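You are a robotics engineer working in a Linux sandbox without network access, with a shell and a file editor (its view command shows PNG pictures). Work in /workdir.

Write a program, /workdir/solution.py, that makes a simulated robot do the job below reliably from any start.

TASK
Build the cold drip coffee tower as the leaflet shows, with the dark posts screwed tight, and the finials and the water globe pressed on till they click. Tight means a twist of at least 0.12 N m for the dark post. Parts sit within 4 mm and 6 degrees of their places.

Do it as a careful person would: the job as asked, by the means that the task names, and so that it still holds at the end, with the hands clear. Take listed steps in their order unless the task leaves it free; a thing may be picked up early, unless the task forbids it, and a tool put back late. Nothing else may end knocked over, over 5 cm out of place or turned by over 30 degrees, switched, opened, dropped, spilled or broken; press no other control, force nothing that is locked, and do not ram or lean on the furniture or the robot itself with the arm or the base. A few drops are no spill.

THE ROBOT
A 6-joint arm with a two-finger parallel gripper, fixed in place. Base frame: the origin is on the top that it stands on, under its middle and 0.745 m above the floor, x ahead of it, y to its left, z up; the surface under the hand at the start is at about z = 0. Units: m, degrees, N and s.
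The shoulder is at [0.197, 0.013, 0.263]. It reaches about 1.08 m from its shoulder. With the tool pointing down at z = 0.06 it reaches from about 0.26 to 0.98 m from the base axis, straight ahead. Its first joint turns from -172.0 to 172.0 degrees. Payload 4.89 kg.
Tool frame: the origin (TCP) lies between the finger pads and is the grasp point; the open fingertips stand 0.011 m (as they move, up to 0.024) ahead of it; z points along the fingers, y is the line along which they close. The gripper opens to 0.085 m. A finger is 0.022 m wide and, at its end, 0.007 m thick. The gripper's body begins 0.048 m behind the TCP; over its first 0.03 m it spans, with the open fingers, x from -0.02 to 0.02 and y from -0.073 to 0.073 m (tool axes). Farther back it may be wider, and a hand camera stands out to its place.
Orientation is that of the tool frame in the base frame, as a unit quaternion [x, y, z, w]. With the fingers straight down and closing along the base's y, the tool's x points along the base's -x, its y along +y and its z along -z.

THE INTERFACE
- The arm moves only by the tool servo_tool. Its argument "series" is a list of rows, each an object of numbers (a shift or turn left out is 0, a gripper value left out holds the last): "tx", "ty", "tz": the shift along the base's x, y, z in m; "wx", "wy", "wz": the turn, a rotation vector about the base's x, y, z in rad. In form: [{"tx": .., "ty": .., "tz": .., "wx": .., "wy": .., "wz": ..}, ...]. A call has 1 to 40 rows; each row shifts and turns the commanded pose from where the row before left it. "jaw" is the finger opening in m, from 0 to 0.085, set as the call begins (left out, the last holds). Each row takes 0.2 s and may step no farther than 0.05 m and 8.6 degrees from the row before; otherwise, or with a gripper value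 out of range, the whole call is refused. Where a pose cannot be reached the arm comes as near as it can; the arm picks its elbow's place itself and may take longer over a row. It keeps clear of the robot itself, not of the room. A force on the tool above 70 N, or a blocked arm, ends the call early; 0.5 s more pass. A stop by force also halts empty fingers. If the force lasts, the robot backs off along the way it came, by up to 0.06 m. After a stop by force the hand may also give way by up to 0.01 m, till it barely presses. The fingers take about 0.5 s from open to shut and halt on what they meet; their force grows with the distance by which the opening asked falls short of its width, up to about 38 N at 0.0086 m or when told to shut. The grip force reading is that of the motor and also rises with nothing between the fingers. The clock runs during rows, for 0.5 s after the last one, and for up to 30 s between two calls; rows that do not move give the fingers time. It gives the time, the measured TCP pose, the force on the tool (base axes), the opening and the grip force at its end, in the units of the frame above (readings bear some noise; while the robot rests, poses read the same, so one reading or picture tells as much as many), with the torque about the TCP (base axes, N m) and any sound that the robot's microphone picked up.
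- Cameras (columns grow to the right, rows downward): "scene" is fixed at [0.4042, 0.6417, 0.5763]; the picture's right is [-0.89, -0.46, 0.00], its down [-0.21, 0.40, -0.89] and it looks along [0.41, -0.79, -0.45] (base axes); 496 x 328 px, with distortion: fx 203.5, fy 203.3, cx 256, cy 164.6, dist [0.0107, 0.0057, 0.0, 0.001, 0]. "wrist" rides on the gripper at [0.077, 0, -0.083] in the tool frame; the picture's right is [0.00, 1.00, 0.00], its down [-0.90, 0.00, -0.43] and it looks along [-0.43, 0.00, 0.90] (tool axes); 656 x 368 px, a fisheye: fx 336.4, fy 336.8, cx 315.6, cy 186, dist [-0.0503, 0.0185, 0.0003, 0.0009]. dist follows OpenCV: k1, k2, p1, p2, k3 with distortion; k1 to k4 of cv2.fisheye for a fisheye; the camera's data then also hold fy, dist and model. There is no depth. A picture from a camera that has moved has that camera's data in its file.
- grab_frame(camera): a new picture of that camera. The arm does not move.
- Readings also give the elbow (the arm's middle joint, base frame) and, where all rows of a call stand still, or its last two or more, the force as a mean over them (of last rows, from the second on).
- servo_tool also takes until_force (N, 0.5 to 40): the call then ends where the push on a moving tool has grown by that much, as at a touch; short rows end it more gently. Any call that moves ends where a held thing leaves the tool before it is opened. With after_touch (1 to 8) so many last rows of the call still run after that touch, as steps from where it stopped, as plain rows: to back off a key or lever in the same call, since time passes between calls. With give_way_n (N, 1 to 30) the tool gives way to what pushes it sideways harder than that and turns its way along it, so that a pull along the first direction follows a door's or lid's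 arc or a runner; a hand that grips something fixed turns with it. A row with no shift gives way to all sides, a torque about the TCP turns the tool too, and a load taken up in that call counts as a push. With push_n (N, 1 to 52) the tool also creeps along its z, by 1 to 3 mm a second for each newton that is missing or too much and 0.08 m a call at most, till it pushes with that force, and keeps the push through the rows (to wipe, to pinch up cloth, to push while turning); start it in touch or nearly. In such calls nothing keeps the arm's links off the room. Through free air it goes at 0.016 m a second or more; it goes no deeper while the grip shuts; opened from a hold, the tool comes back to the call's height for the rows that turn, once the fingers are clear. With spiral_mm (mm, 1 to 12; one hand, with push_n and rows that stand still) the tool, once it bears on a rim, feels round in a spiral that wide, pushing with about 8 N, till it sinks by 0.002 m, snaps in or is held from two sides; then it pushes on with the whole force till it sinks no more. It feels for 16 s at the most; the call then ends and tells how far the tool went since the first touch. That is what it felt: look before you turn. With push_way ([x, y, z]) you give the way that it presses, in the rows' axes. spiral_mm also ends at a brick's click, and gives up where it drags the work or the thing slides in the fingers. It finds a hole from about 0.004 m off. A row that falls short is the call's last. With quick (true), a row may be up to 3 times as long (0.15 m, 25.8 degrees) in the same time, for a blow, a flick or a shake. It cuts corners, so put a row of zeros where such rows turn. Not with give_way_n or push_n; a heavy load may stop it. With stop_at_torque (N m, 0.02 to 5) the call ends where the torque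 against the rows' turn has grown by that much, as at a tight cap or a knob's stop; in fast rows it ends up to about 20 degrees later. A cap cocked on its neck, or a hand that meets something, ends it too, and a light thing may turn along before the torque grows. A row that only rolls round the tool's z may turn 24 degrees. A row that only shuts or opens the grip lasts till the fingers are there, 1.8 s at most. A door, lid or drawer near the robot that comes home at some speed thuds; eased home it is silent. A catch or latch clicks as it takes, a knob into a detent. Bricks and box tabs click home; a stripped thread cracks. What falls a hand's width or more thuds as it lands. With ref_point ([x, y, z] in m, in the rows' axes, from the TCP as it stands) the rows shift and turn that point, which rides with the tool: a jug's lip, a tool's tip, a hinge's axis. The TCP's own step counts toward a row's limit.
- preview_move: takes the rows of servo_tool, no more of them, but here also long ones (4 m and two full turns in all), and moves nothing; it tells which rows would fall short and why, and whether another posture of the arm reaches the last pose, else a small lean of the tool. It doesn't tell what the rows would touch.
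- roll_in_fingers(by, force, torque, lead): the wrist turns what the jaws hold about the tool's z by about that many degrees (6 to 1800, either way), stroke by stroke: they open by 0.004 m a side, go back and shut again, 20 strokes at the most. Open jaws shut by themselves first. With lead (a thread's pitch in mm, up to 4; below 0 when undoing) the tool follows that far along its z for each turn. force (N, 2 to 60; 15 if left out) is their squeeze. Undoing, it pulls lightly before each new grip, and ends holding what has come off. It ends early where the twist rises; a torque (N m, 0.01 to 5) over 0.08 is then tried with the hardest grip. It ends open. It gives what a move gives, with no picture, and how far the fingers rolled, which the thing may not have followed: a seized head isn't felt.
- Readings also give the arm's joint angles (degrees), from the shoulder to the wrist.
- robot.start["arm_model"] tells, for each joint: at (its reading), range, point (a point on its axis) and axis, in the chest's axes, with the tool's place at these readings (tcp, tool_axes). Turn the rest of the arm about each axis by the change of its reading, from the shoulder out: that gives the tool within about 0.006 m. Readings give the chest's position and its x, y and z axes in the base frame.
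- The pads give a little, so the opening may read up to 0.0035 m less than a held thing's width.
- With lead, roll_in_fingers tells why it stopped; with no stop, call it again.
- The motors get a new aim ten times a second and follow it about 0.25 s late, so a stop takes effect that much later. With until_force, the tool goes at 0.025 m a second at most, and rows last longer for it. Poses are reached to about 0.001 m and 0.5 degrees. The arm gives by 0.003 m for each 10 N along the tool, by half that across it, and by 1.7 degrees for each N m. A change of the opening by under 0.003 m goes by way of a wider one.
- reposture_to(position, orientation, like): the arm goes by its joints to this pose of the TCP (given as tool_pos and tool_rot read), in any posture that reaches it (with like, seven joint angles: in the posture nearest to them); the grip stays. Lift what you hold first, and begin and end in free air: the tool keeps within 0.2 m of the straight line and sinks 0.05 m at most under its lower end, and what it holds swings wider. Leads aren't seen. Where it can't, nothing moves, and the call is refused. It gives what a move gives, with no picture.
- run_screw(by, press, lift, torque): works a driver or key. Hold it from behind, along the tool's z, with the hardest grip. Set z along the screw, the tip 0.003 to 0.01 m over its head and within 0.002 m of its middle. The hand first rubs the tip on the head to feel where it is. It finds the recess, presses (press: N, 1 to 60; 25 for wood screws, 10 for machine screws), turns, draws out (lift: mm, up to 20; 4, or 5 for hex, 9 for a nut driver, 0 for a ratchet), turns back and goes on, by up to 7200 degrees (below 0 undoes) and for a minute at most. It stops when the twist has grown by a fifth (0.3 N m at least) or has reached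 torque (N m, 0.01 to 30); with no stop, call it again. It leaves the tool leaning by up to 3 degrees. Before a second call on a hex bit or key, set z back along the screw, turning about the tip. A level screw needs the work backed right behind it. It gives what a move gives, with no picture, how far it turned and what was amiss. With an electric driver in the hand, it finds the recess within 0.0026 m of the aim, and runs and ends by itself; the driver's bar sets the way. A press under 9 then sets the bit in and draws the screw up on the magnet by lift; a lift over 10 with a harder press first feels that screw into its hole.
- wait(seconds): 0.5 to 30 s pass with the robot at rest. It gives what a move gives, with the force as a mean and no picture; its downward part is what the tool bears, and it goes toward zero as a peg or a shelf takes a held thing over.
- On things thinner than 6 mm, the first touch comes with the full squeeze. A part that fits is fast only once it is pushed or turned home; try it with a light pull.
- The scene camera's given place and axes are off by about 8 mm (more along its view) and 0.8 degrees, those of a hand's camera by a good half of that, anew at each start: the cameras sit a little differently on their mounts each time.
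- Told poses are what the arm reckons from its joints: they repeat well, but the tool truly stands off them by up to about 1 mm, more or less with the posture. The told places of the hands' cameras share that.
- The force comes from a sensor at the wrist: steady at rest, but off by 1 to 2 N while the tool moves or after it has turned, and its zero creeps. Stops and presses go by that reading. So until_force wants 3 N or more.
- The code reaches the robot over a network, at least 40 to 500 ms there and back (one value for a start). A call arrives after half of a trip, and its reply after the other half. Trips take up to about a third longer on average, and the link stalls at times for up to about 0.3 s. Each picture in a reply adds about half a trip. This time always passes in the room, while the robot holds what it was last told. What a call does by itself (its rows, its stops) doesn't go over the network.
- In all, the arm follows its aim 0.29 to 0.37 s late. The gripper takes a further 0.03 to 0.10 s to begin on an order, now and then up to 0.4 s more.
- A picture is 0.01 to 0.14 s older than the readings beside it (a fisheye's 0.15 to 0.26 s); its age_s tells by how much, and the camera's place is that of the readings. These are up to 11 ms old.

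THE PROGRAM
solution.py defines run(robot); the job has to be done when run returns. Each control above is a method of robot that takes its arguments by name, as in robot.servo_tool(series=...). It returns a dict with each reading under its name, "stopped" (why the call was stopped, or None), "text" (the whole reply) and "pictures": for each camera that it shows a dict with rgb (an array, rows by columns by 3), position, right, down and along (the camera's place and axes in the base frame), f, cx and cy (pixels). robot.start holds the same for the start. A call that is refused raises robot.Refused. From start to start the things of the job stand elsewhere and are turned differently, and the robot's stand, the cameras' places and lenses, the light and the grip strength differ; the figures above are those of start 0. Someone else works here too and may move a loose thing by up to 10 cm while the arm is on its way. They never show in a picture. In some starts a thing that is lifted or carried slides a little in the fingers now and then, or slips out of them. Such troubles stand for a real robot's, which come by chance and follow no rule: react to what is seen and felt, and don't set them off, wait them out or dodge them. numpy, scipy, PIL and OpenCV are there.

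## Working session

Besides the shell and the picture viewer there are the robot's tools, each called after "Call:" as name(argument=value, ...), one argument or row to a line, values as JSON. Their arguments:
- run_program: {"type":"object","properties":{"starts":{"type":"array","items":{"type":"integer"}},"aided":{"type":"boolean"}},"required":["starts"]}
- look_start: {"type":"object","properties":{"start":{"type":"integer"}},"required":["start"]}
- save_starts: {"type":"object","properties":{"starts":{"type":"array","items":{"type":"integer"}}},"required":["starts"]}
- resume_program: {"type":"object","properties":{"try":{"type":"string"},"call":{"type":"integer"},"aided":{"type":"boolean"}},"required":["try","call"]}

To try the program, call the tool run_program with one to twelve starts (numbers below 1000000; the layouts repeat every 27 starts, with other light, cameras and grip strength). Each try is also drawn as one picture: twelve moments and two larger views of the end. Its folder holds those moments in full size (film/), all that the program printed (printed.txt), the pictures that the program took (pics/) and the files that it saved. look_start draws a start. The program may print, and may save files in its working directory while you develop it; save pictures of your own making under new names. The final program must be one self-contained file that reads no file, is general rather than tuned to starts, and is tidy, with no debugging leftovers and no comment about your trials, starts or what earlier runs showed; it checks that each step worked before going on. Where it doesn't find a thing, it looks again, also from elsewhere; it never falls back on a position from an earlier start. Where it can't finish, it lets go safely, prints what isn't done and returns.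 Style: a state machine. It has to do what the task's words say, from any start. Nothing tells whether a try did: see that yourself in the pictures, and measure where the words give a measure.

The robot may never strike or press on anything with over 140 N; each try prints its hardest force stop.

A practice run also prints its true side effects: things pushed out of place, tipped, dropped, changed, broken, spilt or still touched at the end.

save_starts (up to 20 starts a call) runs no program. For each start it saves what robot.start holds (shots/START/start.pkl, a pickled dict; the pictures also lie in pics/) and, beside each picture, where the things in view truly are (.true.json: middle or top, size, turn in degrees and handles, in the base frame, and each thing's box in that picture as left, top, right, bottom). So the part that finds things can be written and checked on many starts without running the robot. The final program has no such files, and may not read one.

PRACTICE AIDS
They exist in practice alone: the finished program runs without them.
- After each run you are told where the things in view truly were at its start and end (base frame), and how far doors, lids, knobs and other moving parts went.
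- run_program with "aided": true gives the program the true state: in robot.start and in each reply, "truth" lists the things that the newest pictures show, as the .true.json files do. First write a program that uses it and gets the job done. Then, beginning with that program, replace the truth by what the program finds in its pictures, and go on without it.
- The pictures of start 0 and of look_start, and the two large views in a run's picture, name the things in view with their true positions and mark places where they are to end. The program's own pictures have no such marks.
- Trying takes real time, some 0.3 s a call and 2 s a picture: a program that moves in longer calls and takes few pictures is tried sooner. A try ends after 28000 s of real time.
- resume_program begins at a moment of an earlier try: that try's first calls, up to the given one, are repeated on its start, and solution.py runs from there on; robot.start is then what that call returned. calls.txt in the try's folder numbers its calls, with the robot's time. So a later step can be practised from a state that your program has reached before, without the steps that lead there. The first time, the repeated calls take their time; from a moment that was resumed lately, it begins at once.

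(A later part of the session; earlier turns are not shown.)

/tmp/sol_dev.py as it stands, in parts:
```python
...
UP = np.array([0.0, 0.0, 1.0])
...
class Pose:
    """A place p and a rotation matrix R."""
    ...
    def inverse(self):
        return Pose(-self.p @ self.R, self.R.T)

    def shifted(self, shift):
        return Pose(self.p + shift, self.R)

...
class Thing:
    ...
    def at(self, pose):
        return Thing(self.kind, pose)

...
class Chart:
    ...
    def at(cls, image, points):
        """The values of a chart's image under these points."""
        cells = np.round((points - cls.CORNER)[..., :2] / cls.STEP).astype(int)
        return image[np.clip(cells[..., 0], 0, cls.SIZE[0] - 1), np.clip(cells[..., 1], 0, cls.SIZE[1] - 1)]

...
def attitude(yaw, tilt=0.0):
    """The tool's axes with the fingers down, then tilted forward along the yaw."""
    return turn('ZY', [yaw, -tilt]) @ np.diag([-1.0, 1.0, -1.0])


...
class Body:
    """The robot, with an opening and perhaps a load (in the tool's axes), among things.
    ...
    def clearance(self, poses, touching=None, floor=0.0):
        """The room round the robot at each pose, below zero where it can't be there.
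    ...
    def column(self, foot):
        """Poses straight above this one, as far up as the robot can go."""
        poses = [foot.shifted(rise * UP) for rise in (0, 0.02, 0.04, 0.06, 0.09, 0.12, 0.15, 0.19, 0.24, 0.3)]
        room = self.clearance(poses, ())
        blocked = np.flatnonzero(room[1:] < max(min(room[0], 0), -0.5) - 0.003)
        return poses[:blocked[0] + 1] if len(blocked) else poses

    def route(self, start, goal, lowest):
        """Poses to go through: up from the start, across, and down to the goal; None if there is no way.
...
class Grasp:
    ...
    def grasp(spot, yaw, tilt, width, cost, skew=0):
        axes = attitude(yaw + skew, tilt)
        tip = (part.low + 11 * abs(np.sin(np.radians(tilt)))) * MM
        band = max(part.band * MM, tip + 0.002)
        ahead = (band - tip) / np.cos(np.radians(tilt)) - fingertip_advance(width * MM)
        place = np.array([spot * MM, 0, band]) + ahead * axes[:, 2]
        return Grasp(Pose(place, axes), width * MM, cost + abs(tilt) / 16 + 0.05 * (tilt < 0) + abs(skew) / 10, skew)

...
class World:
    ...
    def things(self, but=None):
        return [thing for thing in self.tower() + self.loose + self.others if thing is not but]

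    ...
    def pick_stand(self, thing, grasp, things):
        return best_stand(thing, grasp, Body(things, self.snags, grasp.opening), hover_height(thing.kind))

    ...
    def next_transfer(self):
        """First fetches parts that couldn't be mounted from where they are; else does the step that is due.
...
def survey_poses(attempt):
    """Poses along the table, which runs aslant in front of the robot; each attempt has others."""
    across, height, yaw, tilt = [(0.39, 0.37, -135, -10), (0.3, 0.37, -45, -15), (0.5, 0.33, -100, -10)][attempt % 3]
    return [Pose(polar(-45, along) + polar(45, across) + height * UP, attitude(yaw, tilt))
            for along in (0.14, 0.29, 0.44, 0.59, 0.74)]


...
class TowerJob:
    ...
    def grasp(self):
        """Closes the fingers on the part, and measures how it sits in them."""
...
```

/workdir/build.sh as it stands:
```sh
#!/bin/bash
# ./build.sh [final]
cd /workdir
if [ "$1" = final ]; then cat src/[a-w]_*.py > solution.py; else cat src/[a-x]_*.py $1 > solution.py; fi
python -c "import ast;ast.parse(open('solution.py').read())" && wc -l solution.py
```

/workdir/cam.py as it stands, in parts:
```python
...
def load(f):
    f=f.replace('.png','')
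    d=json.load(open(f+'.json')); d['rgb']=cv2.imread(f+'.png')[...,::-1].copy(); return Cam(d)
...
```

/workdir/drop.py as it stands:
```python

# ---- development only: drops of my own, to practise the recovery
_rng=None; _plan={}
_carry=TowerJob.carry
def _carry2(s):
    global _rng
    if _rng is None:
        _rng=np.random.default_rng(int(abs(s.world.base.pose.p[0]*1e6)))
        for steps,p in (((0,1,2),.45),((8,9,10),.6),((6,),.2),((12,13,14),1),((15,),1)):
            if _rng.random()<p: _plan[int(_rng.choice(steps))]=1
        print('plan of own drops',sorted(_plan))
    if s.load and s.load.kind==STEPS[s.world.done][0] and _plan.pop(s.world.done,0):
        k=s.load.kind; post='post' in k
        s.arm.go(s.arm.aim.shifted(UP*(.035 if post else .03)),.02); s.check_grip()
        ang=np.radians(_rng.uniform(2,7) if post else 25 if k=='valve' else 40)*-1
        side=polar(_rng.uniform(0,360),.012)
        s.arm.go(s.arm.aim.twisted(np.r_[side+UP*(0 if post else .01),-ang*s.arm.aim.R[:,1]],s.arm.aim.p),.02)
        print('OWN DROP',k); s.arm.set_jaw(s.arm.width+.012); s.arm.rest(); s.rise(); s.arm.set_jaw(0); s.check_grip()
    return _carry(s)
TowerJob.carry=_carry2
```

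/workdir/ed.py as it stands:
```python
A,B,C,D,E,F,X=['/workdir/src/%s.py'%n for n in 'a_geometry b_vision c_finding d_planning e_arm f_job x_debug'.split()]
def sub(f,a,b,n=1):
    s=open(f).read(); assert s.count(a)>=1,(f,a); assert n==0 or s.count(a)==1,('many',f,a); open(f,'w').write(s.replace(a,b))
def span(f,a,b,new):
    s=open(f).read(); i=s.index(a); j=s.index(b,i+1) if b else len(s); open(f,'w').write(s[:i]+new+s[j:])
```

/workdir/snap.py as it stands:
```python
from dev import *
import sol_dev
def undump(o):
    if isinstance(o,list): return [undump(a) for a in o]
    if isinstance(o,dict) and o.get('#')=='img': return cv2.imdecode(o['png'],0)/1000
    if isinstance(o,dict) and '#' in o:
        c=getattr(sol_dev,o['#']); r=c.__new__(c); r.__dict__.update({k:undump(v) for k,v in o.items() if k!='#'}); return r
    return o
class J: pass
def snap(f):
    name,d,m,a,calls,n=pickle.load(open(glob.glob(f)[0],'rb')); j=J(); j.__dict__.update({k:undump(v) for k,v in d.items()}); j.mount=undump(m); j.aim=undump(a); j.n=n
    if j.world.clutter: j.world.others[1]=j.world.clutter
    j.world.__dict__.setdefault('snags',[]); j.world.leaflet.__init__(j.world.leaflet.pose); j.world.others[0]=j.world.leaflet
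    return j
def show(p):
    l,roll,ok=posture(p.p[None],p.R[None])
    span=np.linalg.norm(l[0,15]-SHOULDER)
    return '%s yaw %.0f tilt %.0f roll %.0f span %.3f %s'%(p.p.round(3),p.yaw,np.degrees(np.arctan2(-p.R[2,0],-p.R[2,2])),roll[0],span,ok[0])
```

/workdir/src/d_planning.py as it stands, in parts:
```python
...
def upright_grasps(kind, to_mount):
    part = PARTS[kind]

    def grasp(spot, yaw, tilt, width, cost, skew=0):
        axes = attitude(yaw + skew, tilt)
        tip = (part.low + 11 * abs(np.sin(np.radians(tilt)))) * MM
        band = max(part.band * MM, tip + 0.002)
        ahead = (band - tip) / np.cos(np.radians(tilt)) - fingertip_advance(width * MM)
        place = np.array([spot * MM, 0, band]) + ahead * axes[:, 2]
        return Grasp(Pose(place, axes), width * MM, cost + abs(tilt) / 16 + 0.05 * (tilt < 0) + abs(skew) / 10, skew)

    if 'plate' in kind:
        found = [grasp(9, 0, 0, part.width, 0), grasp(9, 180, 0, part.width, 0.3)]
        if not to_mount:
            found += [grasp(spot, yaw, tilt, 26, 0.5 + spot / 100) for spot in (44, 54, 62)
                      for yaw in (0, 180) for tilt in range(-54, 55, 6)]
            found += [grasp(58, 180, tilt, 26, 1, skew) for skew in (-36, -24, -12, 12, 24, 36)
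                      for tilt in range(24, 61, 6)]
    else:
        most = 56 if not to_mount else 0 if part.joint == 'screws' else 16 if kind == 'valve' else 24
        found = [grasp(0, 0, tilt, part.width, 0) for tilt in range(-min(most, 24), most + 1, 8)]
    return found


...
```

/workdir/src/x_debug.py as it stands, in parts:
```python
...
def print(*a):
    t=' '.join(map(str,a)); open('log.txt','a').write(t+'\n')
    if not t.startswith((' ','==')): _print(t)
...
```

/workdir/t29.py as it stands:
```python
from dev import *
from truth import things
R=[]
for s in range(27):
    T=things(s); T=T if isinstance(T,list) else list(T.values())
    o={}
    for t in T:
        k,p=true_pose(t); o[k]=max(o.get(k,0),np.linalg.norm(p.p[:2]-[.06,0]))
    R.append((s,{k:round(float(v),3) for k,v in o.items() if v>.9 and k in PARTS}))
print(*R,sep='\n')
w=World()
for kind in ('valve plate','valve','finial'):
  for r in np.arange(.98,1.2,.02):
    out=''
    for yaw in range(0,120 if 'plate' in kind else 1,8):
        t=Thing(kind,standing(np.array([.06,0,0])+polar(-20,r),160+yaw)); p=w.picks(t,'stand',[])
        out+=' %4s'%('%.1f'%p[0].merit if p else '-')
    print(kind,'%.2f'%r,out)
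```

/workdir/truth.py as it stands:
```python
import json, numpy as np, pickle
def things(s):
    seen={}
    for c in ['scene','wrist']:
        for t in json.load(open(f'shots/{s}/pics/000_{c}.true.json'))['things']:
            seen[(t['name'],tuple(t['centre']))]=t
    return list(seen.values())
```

```bash
cd /workdir && cat tl.py; ls runs/022_start21/s* runs/022_start20/s* | tail -32; cat > t30.py <<'E'
from snap import *
for f,d in (('runs/022_start17/s0042*',(.042,.03,0)),('runs/022_start21/s0042*',(.068,0,0))):
    j=snap(f); w=j.world
    t=[t for t in w.loose if t.kind=='valve plate'][0]; t.pose=t.pose.shifted(d)
    b=Body(w.things(),[],.0); a=b.column(j.aim)[:5][-1]; print('aim',show(j.aim),'->',show(a))
    b=Body(w.things(),[],.085)
    for p in survey_poses(0)[:1]:
        t0=time.time(); r=b.route(a,p,.15); print('route',r and [show(x) for x in r],time.time()-t0)
    t0=time.time(); n=w.next_transfer(); print(n and (n.thing.kind,n.spot and n.spot.p,n.grasp.skew,show(w.pick_stand(n.thing,n.grasp,w.things(n.thing)).tool)),time.time()-t0)
    if n:
        s=w.pick_stand(n.thing,n.grasp,w.things(n.thing)).tool.shifted(.05*UP)
        r=b.route(survey_poses(0)[-1],s,0); print('to',r and len(r))
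        w.loose.remove(n.thing); load=n.thing.at(s.shifted(-.05*UP).inverse()@n.thing.pose)
        g=w.pick_stand(load.at(n.spot),Grasp(load.pose.inverse(),.026),w.things()).tool
        r=Body(w.things(),[],.026,load).route(s.shifted(-.05*UP),g.shifted(.022*UP),0); print('back',r and [show(x) for x in r])
b=Body(w.things(),[],.085)
r=b.route(Pose((.3,-.22,.38),attitude(-150,20)),Pose((.3,.05,.38),attitude(-160,25)),.13); print(r and [show(x) for x in r])
print(b.clearance([Pose((.3,-.22,.38),attitude(-150,20)),Pose((.3,.05,.38),attitude(-160,25))]))
E
python t30.py
```

```text
from tp import *
import copy
def sim(n,rng):
    w0=loadworld(n); order=[]
    while w0.done<len(STEPS):
        t=w0.next_transfer()
        if t.spot: t.thing.pose=t.spot; continue
        k=t.thing.kind
        if k in('finial','valve','pale post','dark post','filter') and (k in('valve',) or rng.random()<.4):
            w=copy.deepcopy(w0); th=w.loose[w0.loose.index(t.thing)]; others=w.things(th)
            for _ in range(200):
                lean={'valve':rng.choice([68,68,90]),'filter':112}.get(k,90); P=leaning((0,0,0),rng.uniform(0,360),lean)
                P=P.shifted(th.pose.p*[1,1,0]+rng.normal(0,.05 if 'post' in k else .02,3)*[1,1,0]-P(UP*th.shape.height/2)*[1,1,0])
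                P=P.shifted(-P(th.shape.edges[:,:3])[:,2].min()*UP)
                if 'post' in k and min(o.distance(P(UP*.06)) for o in others if o.kind=='rack')<0: P=P.shifted(.0201*UP)
                if min(o.distance(P(th.shape.edges[::20,:3])).min() for o in others)>0 and Chart.at(w.ground,P.p)>0: break
            th.pose=P; w.loose=[o for o in w.loose if o.kind!=k or o is th or ('post' in k and rng.random()<0)]
            t0=time.time(); out=[]; at=Pose(w.base.pose.p+UP*.4,attitude(0)); cu=len(w.close_up_poses(th.middle,Body(w.things(),[],.085),.15 if 'post' in k else .09))
            for i in range(4):
                u=w.shifting(th,w.done) if not (m:=w.mounting(th,w.done,w.things(th))) else m
                if not u: out.append('STUCK '+str(sorted([(round(float(o.distance(th.pose(th.shape.edges[::9,:3])).min()),3),o.kind) for o in w.things(th)])[:2])+' picks %d'%len(w.picks(th,'lay',w.things(th)))); break
                oth=w.things(th); pk=w.pick_stand(th,u.grasp,oth)
                if not Body(w.things(),[],u.grasp.opening).route(at,pk.tool.shifted(UP*hover_height(k)),0): out.append('NOROUTE-to')
                pl=w.pick_stand(th.at(u.spot),u.grasp,oth) if u.spot else w.seat_stand(w.done,u.grasp,oth)
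                goal=pl.tool.shifted(UP*(w.LOOK_GAP+(0 if u.spot else PARTS[k].entry*MM)))
                if not Body(oth,[],u.grasp.width,th.at(u.grasp.hand.inverse())).route(pk.tool,goal,0): out.append('NOROUTE')
                at=pl.tool.shifted(UP*hover_height(k))
                out.append('%s t%.0f>%.0f m%.1f/%.1f'%('mount' if not u.spot else 'lay' if u.spot.lean>1 else 'stand',tilt(pk.tool.R),tilt(pl.tool.R),pk.merit,pl.merit))
                if not u.spot: break
                th.pose=u.spot
            print(n,k,np.round(P.p,2),'r%.2f rel%.0f'%(np.linalg.norm(P.p[:2]-[.06,0]),wrap(P.yaw-heading(P.p-SHOULDER))),'cu',cu,'%.0fs'%(time.time()-t0),' | '.join(out),flush=True)
        w0.loose.remove(t.thing); w0.done+=1
for n in range(int(sys.argv[1]),15,2): sim(n,np.random.default_rng(n))
runs/022_start21/s0067_SURVEY.pkl
runs/022_start21/s0068_RECOVER.pkl
runs/022_start21/s0068_SURVEY.pkl
runs/022_start21/s0069_RECOVER.pkl
runs/022_start21/s0069_SURVEY.pkl
runs/022_start21/s0070_RECOVER.pkl
runs/022_start21/s0070_SURVEY.pkl
runs/022_start21/s0071_RECOVER.pkl
runs/022_start21/s0071_SURVEY.pkl
runs/022_start21/s0072_RECOVER.pkl
runs/022_start21/s0072_SURVEY.pkl
runs/022_start21/s0073_RECOVER.pkl
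runs/022_start21/s0073_SURVEY.pkl
runs/022_start21/s0074_RECOVER.pkl
runs/022_start21/s0074_SURVEY.pkl
runs/022_start21/s0075_RECOVER.pkl
runs/022_start21/s0075_SURVEY.pkl
runs/022_start21/s0076_RECOVER.pkl
runs/022_start21/s0076_SURVEY.pkl
runs/022_start21/s0077_RECOVER.pkl
runs/022_start21/s0077_SURVEY.pkl
runs/022_start21/s0078_RECOVER.pkl
runs/022_start21/s0078_SURVEY.pkl
runs/022_start21/s0079_RECOVER.pkl
runs/022_start21/s0079_SURVEY.pkl
runs/022_start21/s0080_RECOVER.pkl
runs/022_start21/s0080_SURVEY.pkl
runs/022_start21/s0081_RECOVER.pkl
runs/022_start21/s0081_SURVEY.pkl
runs/022_start21/s0082_RECOVER.pkl
runs/022_start21/s0082_SURVEY.pkl
runs/022_start21/solution.py
aim [ 0.934 -0.401  0.028] yaw -158 tilt -18 roll 123 span 0.804 True -> [ 0.934 -0.401  0.118] yaw -158 tilt -18 roll 123 span 0.807 True
route ['[0.375 0.177 0.37 ] yaw -135 tilt -10 roll 138 span 0.384 True'] 0.058745384216308594
('valve plate', array([0.435, 0.16 , 0.   ]), 0, '[ 0.98  -0.37   0.028] yaw -158 tilt -30 roll 126 span 0.805 True') 0.611004114151001
to 2
back ['[ 0.98  -0.37   0.148] yaw -158 tilt -30 roll 126 span 0.805 True', '[0.467 0.104 0.17 ] yaw -60 tilt -30 roll 39 span 0.389 True', '[0.467 0.104 0.05 ] yaw -60 tilt -30 roll 39 span 0.358 True']
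aim [ 0.981 -0.336  0.028] yaw -31 tilt 18 roll 3 span 0.803 True -> [ 0.981 -0.336  0.118] yaw -31 tilt 18 roll 3 span 0.804 True
route ['[0.375 0.177 0.37 ] yaw -135 tilt -10 roll 138 span 0.384 True'] 0.056334733963012695
('dark post', None, 0, '[ 0.715 -0.321  0.108] yaw -70 tilt -0 roll 33 span 0.623 True') 0.549114465713501
to 1Traceback (most recent call last):
  File "/workdir/t30.py", line 14, in <module>
    g=w.pick_stand(load.at(n.spot),Grasp(load.pose.inverse(),.026),w.things()).tool
      ~~~~~~~~~~~~^^^^^^^^^^^^^^^^^^^^^^^^^^^^^^^^^^^^^^^^^^^^^^^^^^^^^^^^^^^^
  File "/tmp/sol_dev.py", line 1309, in pick_stand
    return best_stand(thing, grasp, Body(things, self.snags, grasp.opening), hover_height(thing.kind))
  File "/tmp/sol_dev.py", line 1146, in best_stand
    turns = [0] if part.lying else np.arange(0, 360, part.shape.symmetry or 10)
                   ^^^^^^^^^^
  File "/tmp/sol_dev.py", line 297, in lying
    return self.pose.lean > 1
           ^^^^^^^^^^^^^^
AttributeError: 'NoneType' object has no attribute 'lean'
```

```bash
cd /workdir && python - <<'E'
from ed import *
sub(D,"for spot in (44, 54, 62)\n","for spot in (44, 54, 62, 69)\n")
sub(D,'''            found += [grasp(58, 180, tilt, 26, 1, skew) for skew in (-36, -24, -12, 12, 24, 36)
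                      for tilt in range(24, 61, 6)]''','''            found += [grasp(spot, 180, tilt, 26, 0.5 + spot / 100, skew) for spot in (58, 65)
                      for skew in (-36, -24, -12, 12, 24, 36) for tilt in range(24, 61, 6)]''')
E
python t29.py | grep "^valve plate"; python t30.py
```

```text
valve plate 0.98  -0.2 -0.2 -0.2 -0.4 -0.5 -0.6 -0.9 -1.3 -1.3 -0.9 -0.6 -0.5 -0.4 -0.2 -0.2
valve plate 1.00  -0.5 -0.5 -0.5 -0.6 -0.9 -1.0 -1.3 -1.8 -2.1 -1.3 -0.9 -0.8 -0.6 -0.5 -0.5
valve plate 1.02  -0.8 -0.8 -0.9 -0.9 -1.3 -1.4 -1.8 -3.1 -3.3 -1.8 -1.4 -1.2 -1.0 -0.9 -0.8
valve plate 1.04  -1.2 -1.2 -1.2 -1.3 -1.6 -1.8 -2.7 -4.0 -4.5 -3.3 -2.1 -1.6 -1.3 -1.2 -1.2
valve plate 1.06  -1.3 -1.3 -1.6 -1.7 -2.1 -2.7 -3.9 -5.1 -6.2 -5.0 -3.2 -2.1 -1.7 -1.6 -1.3
valve plate 1.08  -1.7 -1.7 -2.0 -2.2 -2.8 -3.7 -6.2    -    - -6.3 -5.0 -3.2 -2.1 -2.1 -1.7
valve plate 1.10  -2.1 -2.6 -2.7 -3.2 -3.7    -    -    -    -    -    - -6.3 -3.3 -2.7 -2.6
valve plate 1.12     - -3.3 -3.3    -    -    -    -    -    -    -    -    -    -    -    -
valve plate 1.14     -    -    -    -    -    -    -    -    -    -    -    -    -    -    -
valve plate 1.16     -    -    -    -    -    -    -    -    -    -    -    -    -    -    -
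valve plate 1.18     -    -    -    -    -    -    -    -    -    -    -    -    -    -    -
aim [ 0.934 -0.401  0.028] yaw -158 tilt -18 roll 123 span 0.804 True -> [ 0.934 -0.401  0.118] yaw -158 tilt -18 roll 123 span 0.807 True
route ['[0.375 0.177 0.37 ] yaw -135 tilt -10 roll 138 span 0.384 True'] 0.05884265899658203
('valve plate', array([0.435, 0.16 , 0.   ]), 0, '[ 0.98  -0.37   0.028] yaw -158 tilt -30 roll 126 span 0.805 True') 0.7504661083221436
to 2
back ['[ 0.98  -0.37   0.148] yaw -158 tilt -30 roll 126 span 0.805 True', '[0.467 0.104 0.17 ] yaw -60 tilt -30 roll 39 span 0.389 True', '[0.467 0.104 0.05 ] yaw -60 tilt -30 roll 39 span 0.358 True']
aim [ 0.981 -0.336  0.028] yaw -31 tilt 18 roll 3 span 0.803 True -> [ 0.981 -0.336  0.118] yaw -31 tilt 18 roll 3 span 0.804 True
route ['[0.375 0.177 0.37 ] yaw -135 tilt -10 roll 138 span 0.384 True'] 0.059739112854003906
('dark post', None, 0, '[ 0.715 -0.321  0.108] yaw -70 tilt -0 roll 33 span 0.623 True') 0.6681506633758545
to 1Traceback (most recent call last):
  File "/workdir/t30.py", line 14, in <module>
    g=w.pick_stand(load.at(n.spot),Grasp(load.pose.inverse(),.026),w.things()).tool
      ~~~~~~~~~~~~^^^^^^^^^^^^^^^^^^^^^^^^^^^^^^^^^^^^^^^^^^^^^^^^^^^^^^^^^^^^
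  File "/tmp/sol_dev.py", line 1309, in pick_stand
    return best_stand(thing, grasp, Body(things, self.snags, grasp.opening), hover_height(thing.kind))
  File "/tmp/sol_dev.py", line 1146, in best_stand
    turns = [0] if part.lying else np.arange(0, 360, part.shape.symmetry or 10)
                   ^^^^^^^^^^
  File "/tmp/sol_dev.py", line 297, in lying
    return self.pose.lean > 1
           ^^^^^^^^^^^^^^
AttributeError: 'NoneType' object has no attribute 'lean'
```

```bash
cd /workdir && cp src/* keep/src_v4b/ && ./build.sh drop.py
```

```text
2024 solution.py
```

Call:
run_program(
  starts=[4,12,15,17,18,19,20,22],
  aided=true,
)

```text
start 4: the program ran to its end; ended at 859 s after 370 calls; force stops 0; side effects: none; picture: runs/024_start4/film.png
truly, at the start (base frame, m): tower base middle [0.64, -0.196, 0.018], turned 120.0 degrees; pale post middle [0.801, -0.418, 0.082], turned 132.0 degrees; pale post middle [0.761, -0.374, 0.082], turned 132.0 degrees; pale post middle [0.721, -0.329, 0.082], turned 132.0 degrees; coffee carafe middle [0.479, -0.116, 0.041], turned 134.0 degrees; wide ring plate middle [0.917, -0.236, 0.005], turned -42.0 degrees; grounds glass middle [0.322, 0.101, 0.035], turned -104.0 degrees; ceramic filter middle [0.444, 0.175, 0.025], turned 22.0 degrees; drip dish middle [0.556, -0.044, 0.009], turned -79.0 degrees; valve plate middle [0.999, -0.387, 0.005], turned -144.0 degrees; drip valve middle [0.745, -0.031, 0.026], turned -161.0 degrees; globe lid middle [0.494, 0.077, 0.016], turned -104.0 degrees; dark post middle [0.846, -0.378, 0.079], turned 132.0 degrees; brass finial middle [0.605, 0.07, 0.013], turned 167.0 degrees; dark post middle [0.806, -0.333, 0.079], turned 132.0 degrees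; brass finial middle [0.62, 0.028, 0.013], turned 177.0 degrees
truly, at the end (base frame, m): tower base middle [0.64, -0.196, 0.018], turned 120.0 degrees; pale post middle [0.801, -0.418, 0.082], turned 132.0 degrees; pale post middle [0.761, -0.374, 0.082], turned 132.0 degrees; pale post middle [0.721, -0.329, 0.082], turned 132.0 degrees; coffee carafe middle [0.639, -0.196, 0.065], turned 134.0 degrees; wide ring plate middle [0.64, -0.18, 0.121], turned 0.0 degrees; grounds glass middle [0.34, 0.183, 0.026], turned 174.0 degrees; ceramic filter middle [0.444, 0.175, 0.025], turned 22.0 degrees; drip dish middle [0.556, -0.044, 0.009], turned -79.0 degrees; valve plate middle [0.897, -0.22, 0.005], turned -50.0 degrees; drip valve middle [0.745, -0.031, 0.026], turned -161.0 degrees; globe lid middle [0.494, 0.077, 0.016], turned -104.0 degrees; dark post middle [0.695, -0.228, 0.083], turned 78.0 degrees; brass finial middle [0.605, 0.07, 0.013], turned 167.0 degrees; dark post middle [0.585, -0.228, 0.083], turned 93.0 degrees; brass finial middle [0.62, 0.028, 0.013], turned 177.0 degrees
APPROACH: the finial is no longer where it was
plan of own drops [8, 12, 15]
CARRY: the glass is not in the fingers
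Not found: the glass, or a way to grip it
Not found: the glass, or a way to grip it
Not found: the glass, or a way to grip it
Not found: the glass, or a way to grip it
Not found: the glass, or a way to grip it
Not found: the glass, or a way to grip it
Not done: glass, filter, dish, pale post, pale post, pale post, valve plate, finial, finial, finial, valve, globe, lid
real time 976 cpu 55 calls 370

start 12: the program ran to its end; ended at 1531 s after 712 calls; force stops 0; side effects: none; picture: runs/024_start12/film.png
truly, at the start (base frame, m): tower base middle [0.573, -0.201, 0.018], turned 136.0 degrees; pale post middle [0.675, -0.519, 0.082], turned 132.0 degrees; pale post middle [0.635, -0.474, 0.082], turned 132.0 degrees; pale post middle [0.595, -0.429, 0.082], turned 132.0 degrees; coffee carafe middle [0.399, -0.129, 0.041], turned -145.0 degrees; wide ring plate middle [0.755, -0.332, 0.005], turned -46.0 degrees; grounds glass middle [0.492, -0.042, 0.035], turned 53.0 degrees; ceramic filter middle [0.575, 0.013, 0.025], turned -112.0 degrees; drip dish middle [0.634, -0.052, 0.009], turned -144.0 degrees; valve plate middle [0.873, -0.421, 0.005], turned 45.0 degrees; drip valve middle [0.919, -0.307, 0.026], turned -169.0 degrees; globe lid middle [0.487, 0.063, 0.016], turned 56.0 degrees; dark post middle [0.72, -0.479, 0.079], turned 132.0 degrees; brass finial middle [0.452, 0.175, 0.013], turned 43.0 degrees; dark post middle [0.68, -0.434, 0.079], turned 132.0 degrees; brass finial middle [0.308, -0.097, 0.013], turned 99.0 degrees
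truly, at the end (base frame, m): tower base middle [0.572, -0.201, 0.018], turned 134.0 degrees; pale post middle [0.634, -0.218, 0.188], turned 165.0 degrees; pale post middle [0.527, -0.246, 0.188], turned -135.0 degrees; pale post middle [0.556, -0.139, 0.188], turned 106.0 degrees; coffee carafe middle [0.572, -0.201, 0.065], turned -121.0 degrees; wide ring plate middle [0.568, -0.186, 0.121], turned 14.0 degrees; grounds glass middle [0.572, -0.202, 0.153], turned 37.0 degrees; ceramic filter middle [0.572, -0.202, 0.155], turned -124.0 degrees; drip dish middle [0.572, -0.203, 0.19], turned -110.0 degrees; valve plate middle [0.568, -0.185, 0.235], turned 15.0 degrees; drip valve middle [0.572, -0.201, 0.236], turned 145.0 degrees; globe lid middle [0.573, -0.201, 0.338], turned 30.0 degrees; dark post middle [0.634, -0.218, 0.083], turned -118.0 degrees; brass finial middle [0.634, -0.218, 0.253], turned 4.0 degrees; dark post middle [0.527, -0.246, 0.083], turned -173.0 degrees; brass finial middle [0.556, -0.139, 0.253], turned 124.0 degrees
plan of own drops [1, 6, 12, 15]
OWN DROP dark post
CARRY: the dark post is not in the fingers
OWN DROP filter
CARRY: the filter is not in the fingers
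GRASP: the fingers did not close on the filter as they should
OWN DROP finial
CARRY: the finial is not in the fingers
CARRY: a move was stopped: it fell short
The tower is built.
real time 1719 cpu 92 calls 712

start 15: the program ran to its end; ended at 1762 s after 743 calls; force stops 0; side effects: none; picture: runs/024_start15/film.png
truly, at the start (base frame, m): tower base middle [0.675, -0.173, 0.018], turned 135.0 degrees; pale post middle [0.785, -0.481, 0.082], turned 135.0 degrees; pale post middle [0.742, -0.438, 0.082], turned 135.0 degrees; pale post middle [0.7, -0.396, 0.082], turned 135.0 degrees; coffee carafe middle [0.478, -0.134, 0.041], turned 138.0 degrees; wide ring plate middle [0.865, -0.233, 0.005], turned 141.0 degrees; grounds glass middle [0.569, 0.042, 0.035], turned 121.0 degrees; ceramic filter middle [0.754, -0.013, 0.025], turned -160.0 degrees; drip dish middle [0.545, -0.065, 0.009], turned -86.0 degrees; valve plate middle [0.964, -0.358, 0.005], turned -128.0 degrees; drip valve middle [0.677, 0.104, 0.026], turned 102.0 degrees; globe lid middle [0.446, 0.065, 0.016], turned -16.0 degrees; dark post middle [0.827, -0.438, 0.079], turned 135.0 degrees; brass finial middle [0.451, 0.181, 0.013], turned 127.0 degrees; dark post middle [0.785, -0.396, 0.079], turned 135.0 degrees; brass finial middle [0.505, 0.23, 0.013], turned -89.0 degrees
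truly, at the end (base frame, m): tower base middle [0.675, -0.172, 0.018], turned 134.0 degrees; pale post middle [0.737, -0.189, 0.188], turned 150.0 degrees; pale post middle [0.629, -0.216, 0.188], turned -141.0 degrees; pale post middle [0.658, -0.11, 0.188], turned 100.0 degrees; coffee carafe middle [0.675, -0.172, 0.065], turned 103.0 degrees; wide ring plate middle [0.69, -0.176, 0.121], turned -106.0 degrees; grounds glass middle [0.674, -0.17, 0.153], turned 106.0 degrees; ceramic filter middle [0.674, -0.17, 0.155], turned -176.0 degrees; drip dish middle [0.674, -0.17, 0.19], turned -92.0 degrees; valve plate middle [0.663, -0.183, 0.235], turned 134.0 degrees; drip valve middle [0.674, -0.171, 0.236], turned 22.0 degrees; globe lid middle [0.674, -0.17, 0.338], turned -32.0 degrees; dark post middle [0.736, -0.189, 0.083], turned -108.0 degrees; brass finial middle [0.658, -0.11, 0.253], turned 83.0 degrees; dark post middle [0.629, -0.217, 0.083], turned 99.0 degrees; brass finial middle [0.629, -0.216, 0.253], turned -145.0 degrees
plan of own drops [0, 10, 14, 15]
OWN DROP dark post
CARRY: the dark post is not in the fingers
OWN DROP pale post
CARRY: the pale post is not in the fingers
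OWN DROP finial
CARRY: the finial is not in the fingers
OWN DROP valve
CARRY: the valve is not in the fingers
The tower is built.
real time 1879 cpu 103 calls 743

start 17: the program ran to its end; ended at 1387 s after 625 calls; force stops 0; side effects: tw valve on the floor; picture: runs/024_start17/film.png
truly, at the start (base frame, m): tower base middle [0.651, -0.202, 0.018], turned -53.0 degrees; pale post middle [0.773, -0.455, 0.082], turned 138.0 degrees; pale post middle [0.728, -0.414, 0.082], turned 138.0 degrees; pale post middle [0.684, -0.374, 0.082], turned 138.0 degrees; coffee carafe middle [0.534, -0.084, 0.041], turned -159.0 degrees; wide ring plate middle [0.869, -0.267, 0.005], turned -121.0 degrees; grounds glass middle [0.601, 0.056, 0.035], turned 171.0 degrees; ceramic filter middle [0.698, 0.003, 0.025], turned 179.0 degrees; drip dish middle [0.478, 0.008, 0.009], turned 61.0 degrees; valve plate middle [1.011, -0.384, 0.005], turned -128.0 degrees; drip valve middle [0.913, -0.083, 0.026], turned 5.0 degrees; globe lid middle [0.366, 0.043, 0.016], turned -89.0 degrees; dark post middle [0.813, -0.41, 0.079], turned 138.0 degrees; brass finial middle [0.601, 0.148, 0.013], turned 80.0 degrees; dark post middle [0.769, -0.37, 0.079], turned 138.0 degrees; brass finial middle [0.753, -0.121, 0.013], turned -110.0 degrees
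truly, at the end (base frame, m): tower base middle [0.65, -0.202, 0.018], turned -55.0 degrees; coffee carafe middle [0.65, -0.203, 0.065], turned -154.0 degrees; wide ring plate middle [0.651, -0.218, 0.121], turned -175.0 degrees; drip valve middle [1.532, 0.177, -0.733], turned 84.0 degrees; globe lid middle [0.366, 0.043, 0.016], turned -89.0 degrees; dark post middle [0.656, -0.266, 0.083], turned 59.0 degrees; dark post middle [0.592, -0.175, 0.083], turned 108.0 degrees; dark post middle [0.702, -0.165, 0.083], turned -157.0 degrees; water globe middle [0.315, -0.077, 0.04], turned -6.0 degrees; valve holder middle [0.81, -0.081, 0.018], turned 135.0 degrees; post holder middle [0.748, -0.392, 0.018], turned 138.0 degrees
plan of own drops [2, 14, 15]
OWN DROP dark post
CARRY: the dark post is not in the fingers
OWN DROP finial
CARRY: the finial is not in the fingers
OWN DROP valve
CARRY: the valve is not in the fingers
SURVEY: there is no clear way
SURVEY: there is no clear way
SURVEY: there is no clear way
SURVEY: there is no clear way
SURVEY: there is no clear way
SURVEY: there is no clear way
SURVEY: there is no clear way
SURVEY: there is no clear way
SURVEY: there is no clear way
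SURVEY: there is no clear way
SURVEY: there is no clear way
SURVEY: there is no clear way
SURVEY: there is no clear way
SURVEY: there is no clear way
SURVEY: there is no clear way
SURVEY: there is no clear way
SURVEY: there is no clear way
SURVEY: there is no clear way
SURVEY: there is no clear way
SURVEY: there is no clear way
SURVEY: there is no clear way
SURVEY: there is no clear way
SURVEY: there is no clear way
SURVEY: there is no clear way
SURVEY: there is no clear way
SURVEY: there is no clear way
SURVEY: there is no clear way
SURVEY: there is no clear way
SURVEY: there is no clear way
SURVEY: there is no clear way
SURVEY: there is no clear way
SURVEY: there is no clear way
SURVEY: there is no clear way
SURVEY: there is no clear way
SURVEY: there is no clear way
SURVEY: there is no clear way
Not done: valve, globe, lid
real time 1547 cpu 72 calls 625

start 18: the program ran to its end; ended at 1543 s after 711 calls; force stops 0; side effects: none; picture: runs/024_start18/film.png
truly, at the start (base frame, m): tower base middle [0.678, -0.156, 0.018], turned 130.0 degrees; pale post middle [0.787, -0.419, 0.082], turned 133.0 degrees; pale post middle [0.746, -0.375, 0.082], turned 133.0 degrees; pale post middle [0.705, -0.331, 0.082], turned 133.0 degrees; coffee carafe middle [0.482, -0.094, 0.041], turned 46.0 degrees; wide ring plate middle [0.902, -0.234, 0.005], turned -64.0 degrees; grounds glass middle [0.623, 0.103, 0.035], turned 114.0 degrees; ceramic filter middle [0.527, 0.13, 0.025], turned -135.0 degrees; drip dish middle [0.569, -0.036, 0.009], turned -28.0 degrees; valve plate middle [0.898, -0.489, 0.005], turned 142.0 degrees; drip valve middle [0.572, 0.165, 0.026], turned 119.0 degrees; globe lid middle [0.297, -0.116, 0.016],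 turned 133.0 degrees; dark post middle [0.831, -0.378, 0.079], turned 133.0 degrees; brass finial middle [0.555, 0.075, 0.013], turned -116.0 degrees; dark post middle [0.79, -0.334, 0.079], turned 133.0 degrees; brass finial middle [0.535, -0.189, 0.013], turned -117.0 degrees
truly, at the end (base frame, m): tower base middle [0.678, -0.156, 0.018], turned 129.0 degrees; pale post middle [0.629, -0.197, 0.188], turned -150.0 degrees; pale post middle [0.668, -0.093, 0.188], turned 90.0 degrees; pale post middle [0.738, -0.178, 0.188], turned -111.0 degrees; coffee carafe middle [0.678, -0.156, 0.065], turned 55.0 degrees; wide ring plate middle [0.694, -0.162, 0.121], turned -111.0 degrees; grounds glass middle [0.679, -0.157, 0.153], turned 83.0 degrees; ceramic filter middle [0.68, -0.156, 0.155], turned 164.0 degrees; drip dish middle [0.68, -0.157, 0.19], turned -39.0 degrees; valve plate middle [0.694, -0.162, 0.235], turned -111.0 degrees; drip valve middle [0.679, -0.156, 0.236], turned 111.0 degrees; globe lid middle [0.679, -0.156, 0.338], turned 162.0 degrees; dark post middle [0.738, -0.179, 0.083], turned 82.0 degrees; brass finial middle [0.738, -0.178, 0.253], turned 98.0 degrees; dark post middle [0.629, -0.197, 0.083], turned 102.0 degrees; brass finial middle [0.629, -0.197, 0.253], turned -40.0 degrees
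plan of own drops [8, 13, 15]
OWN DROP pale post
CARRY: the pale post is not in the fingers
OWN DROP finial
CARRY: the finial is not in the fingers
OWN DROP valve
CARRY: the valve is not in the fingers
APPROACH: the globe is not seen as it was
The tower is built.
real time 1726 cpu 95 calls 711

start 19: the program ran to its end; ended at 1079 s after 446 calls; force stops 0; side effects: none; picture: runs/024_start19/film.png
truly, at the start (base frame, m): tower base middle [0.675, -0.173, 0.018], turned 135.0 degrees; pale post middle [0.771, -0.453, 0.082], turned 129.0 degrees; pale post middle [0.733, -0.407, 0.082], turned 129.0 degrees; pale post middle [0.695, -0.36, 0.082], turned 129.0 degrees; coffee carafe middle [0.52, -0.1, 0.041], turned 115.0 degrees; wide ring plate middle [0.84, -0.259, 0.005], turned -50.0 degrees; grounds glass middle [0.619, -0.033, 0.035], turned 72.0 degrees; ceramic filter middle [0.478, 0.005, 0.025], turned -150.0 degrees; drip dish middle [0.351, -0.068, 0.009], turned -8.0 degrees; valve plate middle [0.994, -0.389, 0.005], turned -120.0 degrees; drip valve middle [1.026, -0.246, 0.026], turned -169.0 degrees; globe lid middle [0.497, 0.151, 0.016], turned -91.0 degrees; dark post middle [0.818, -0.415, 0.079], turned 129.0 degrees; brass finial middle [0.629, 0.135, 0.013], turned -28.0 degrees; dark post middle [0.779, -0.369, 0.079], turned 129.0 degrees; brass finial middle [0.652, 0.039, 0.013], turned 179.0 degrees
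truly, at the end (base frame, m): tower base middle [0.675, -0.173, 0.018], turned 135.0 degrees; pale post middle [0.63, -0.219, 0.188], turned -146.0 degrees; pale post middle [0.659, -0.391, 0.01], turned 45.0 degrees; pale post middle [0.659, -0.112, 0.188], turned 94.0 degrees; coffee carafe middle [0.675, -0.174, 0.065], turned 130.0 degrees; wide ring plate middle [0.691, -0.178, 0.121], turned -105.0 degrees; grounds glass middle [0.675, -0.175, 0.153], turned 77.0 degrees; ceramic filter middle [0.676, -0.175, 0.155], turned -154.0 degrees; drip dish middle [0.676, -0.175, 0.19], turned 7.0 degrees; valve plate middle [0.539, 0.079, 0.005], turned 110.0 degrees; drip valve middle [0.705, 0.07, 0.026], turned -149.0 degrees; globe lid middle [0.497, 0.151, 0.016], turned -91.0 degrees; dark post middle [0.737, -0.19, 0.083], turned 91.0 degrees; brass finial middle [0.629, 0.135, 0.013], turned -28.0 degrees; dark post middle [0.63, -0.219, 0.083], turned 97.0 degrees; brass finial middle [0.652, 0.039, 0.013], turned 179.0 degrees
plan of own drops [9, 14, 15]
OWN DROP pale post
CARRY: the pale post is not in the fingers
Not found: the pale post, or a way to grip it
Not found: the pale post, or a way to grip it
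Not found: the pale post, or a way to grip it
Not found: the pale post, or a way to grip it
Not found: the pale post, or a way to grip it
Not found: the pale post, or a way to grip it
Not done: pale post, valve plate, finial, finial, finial, valve, globe, lid
real time 1164 cpu 65 calls 446

start 20: the program ran to its end; ended at 6912 s after 2997 calls; force stops 1, the hardest at 90 N; side effects: tw lid on the floor; picture: runs/024_start20/film.png
truly, at the start (base frame, m): tower base middle [0.575, -0.209, 0.018], turned 139.0 degrees; pale post middle [0.731, -0.492, 0.082], turned 132.0 degrees; pale post middle [0.691, -0.448, 0.082], turned 132.0 degrees; pale post middle [0.651, -0.403, 0.082], turned 132.0 degrees; coffee carafe middle [0.332, 0.175, 0.041], turned 76.0 degrees; wide ring plate middle [0.768, -0.271, 0.005], turned -45.0 degrees; grounds glass middle [0.633, -0.07, 0.035], turned 147.0 degrees; ceramic filter middle [0.443, -0.146, 0.025], turned -125.0 degrees; drip dish middle [0.403, -0.078, 0.009], turned -145.0 degrees; valve plate middle [0.89, -0.384, 0.005], turned 128.0 degrees; drip valve middle [0.459, -0.031, 0.026], turned -60.0 degrees; globe lid middle [0.581, -0.004, 0.016], turned 30.0 degrees; dark post middle [0.776, -0.451, 0.079], turned 132.0 degrees; brass finial middle [0.502, -0.101, 0.013], turned 177.0 degrees; dark post middle [0.735, -0.407, 0.079], turned 132.0 degrees; brass finial middle [0.448, 0.02, 0.013], turned -53.0 degrees
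truly, at the end (base frame, m): 
APPROACH: the valve plate is not seen as it was
plan of own drops [1, 10, 13, 15]
OWN DROP dark post
CARRY: the dark post is not in the fingers
OWN DROP pale post
CARRY: the pale post is not in the fingers
OWN DROP finial
CARRY: the finial is not in the fingers
OWN DROP valve
CARRY: the valve is not in the fingers
Not found: the valve, or a way to grip it
Not found: the valve, or a way to grip it
APPROACH: the finial is not seen as it was
CARRY: a move was stopped: it fell short
Not found: lid
Not found: lid
CARRY: a move was stopped: it fell short
CARRY: a move was stopped: it fell short
CARRY: a move was stopped: it fell short
AIM: the tower is not where it was
CARRY: a move was stopped: it fell short
AIM: the tower is not where it was
CARRY: a move was stopped: it fell short
CARRY: a move was stopped: it fell short
CARRY: a move was stopped: it fell short
CHECK: the finial is not seen in its seat
Not found: the valve plate, or a way to grip it
INSPECT: a move was stopped: stopped in row 4: the force on the tool passed its limit at 90 N (the readings are from after the stop); the commanded pose is now the measured one
INSPECT: a move was stopped: it fell short
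Not found: valve plate
GRASP: the fingers did not close on the pale post as they should
Not found: valve plate, lid
Not found: valve plate, lid
GRASP: the fingers did not close on the pale post as they should
Not found: valve plate, lid
Not found: valve plate, lid
GRASP: the fingers did not close on the pale post as they should
Not found: valve plate, lid
Not found: valve plate, lid
GRASP: the fingers did not close on the pale post as they should
Not found: valve plate, lid
Not found: valve plate, lid
GRASP: the fingers did not close on the pale post as they should
Not found: valve plate, lid
Not found: valve plate, lid
GRASP: the fingers did not close on the pale post as they should
Not found: valve plate, lid
Not found: valve plate, lid
The pale post does not go in
APPROACH: the pale post is not seen as it was
Not found: valve plate, lid
Not found: valve plate, lid
AIM: the tower is not where it was
Not found: valve plate, lid
Not found: base
The pale post does not go in
CARRY: the pale post is not in the fingers
Not done: pale post, valve plate, finial, finial, finial, valve, globe, lid
real time 7060 cpu 1154 calls 2997

start 22: the program ran to its end; ended at 1691 s after 784 calls; force stops 0; side effects: none; picture: runs/024_start22/film.png
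truly, at the start (base frame, m): tower base middle [0.671, -0.176, 0.018], turned 138.0 degrees; pale post middle [0.761, -0.445, 0.082], turned 123.0 degrees; pale post middle [0.728, -0.394, 0.082], turned 123.0 degrees; pale post middle [0.696, -0.344, 0.082], turned 123.0 degrees; coffee carafe middle [0.433, -0.007, 0.041], turned 98.0 degrees; wide ring plate middle [0.855, -0.265, 0.005], turned -43.0 degrees; grounds glass middle [0.616, 0.066, 0.035], turned -23.0 degrees; ceramic filter middle [0.74, -0.013, 0.025], turned 12.0 degrees; drip dish middle [0.463, 0.226, 0.009], turned -36.0 degrees; valve plate middle [1.002, -0.381, 0.005], turned -53.0 degrees; drip valve middle [0.641, -0.016, 0.026], turned 124.0 degrees; globe lid middle [0.501, 0.129, 0.016], turned 66.0 degrees; dark post middle [0.811, -0.412, 0.079], turned 123.0 degrees; brass finial middle [0.499, -0.075, 0.013], turned 97.0 degrees; dark post middle [0.779, -0.362, 0.079], turned 123.0 degrees; brass finial middle [0.59, 0.18, 0.013], turned 59.0 degrees
truly, at the end (base frame, m): tower base middle [0.669, -0.176, 0.018], turned 136.0 degrees; pale post middle [0.731, -0.191, 0.188], turned 149.0 degrees; pale post middle [0.624, -0.223, 0.188], turned -138.0 degrees; pale post middle [0.65, -0.115, 0.188], turned 90.0 degrees; coffee carafe middle [0.668, -0.177, 0.065], turned 45.0 degrees; wide ring plate middle [0.685, -0.181, 0.121], turned -103.0 degrees; grounds glass middle [0.668, -0.177, 0.153], turned -36.0 degrees; ceramic filter middle [0.667, -0.177, 0.155], turned -10.0 degrees; drip dish middle [0.667, -0.177, 0.19], turned -99.0 degrees; valve plate middle [0.684, -0.18, 0.235], turned -104.0 degrees; drip valve middle [0.668, -0.177, 0.236], turned 43.0 degrees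; globe lid middle [0.667, -0.177, 0.338], turned 43.0 degrees; dark post middle [0.731, -0.191, 0.083], turned 97.0 degrees; brass finial middle [0.731, -0.191, 0.253], turned 55.0 degrees; dark post middle [0.625, -0.223, 0.083], turned 90.0 degrees; brass finial middle [0.65, -0.115, 0.253], turned 26.0 degrees
plan of own drops [1, 6, 9, 12, 15]
OWN DROP dark post
CARRY: the dark post is not in the fingers
OWN DROP filter
CARRY: the filter is not in the fingers
OWN DROP pale post
CARRY: the pale post is not in the fingers
OWN DROP finial
CARRY: the finial is not in the fingers
OWN DROP valve
CARRY: the valve is not in the fingers
The tower is built.
real time 1851 cpu 122 calls 784
```

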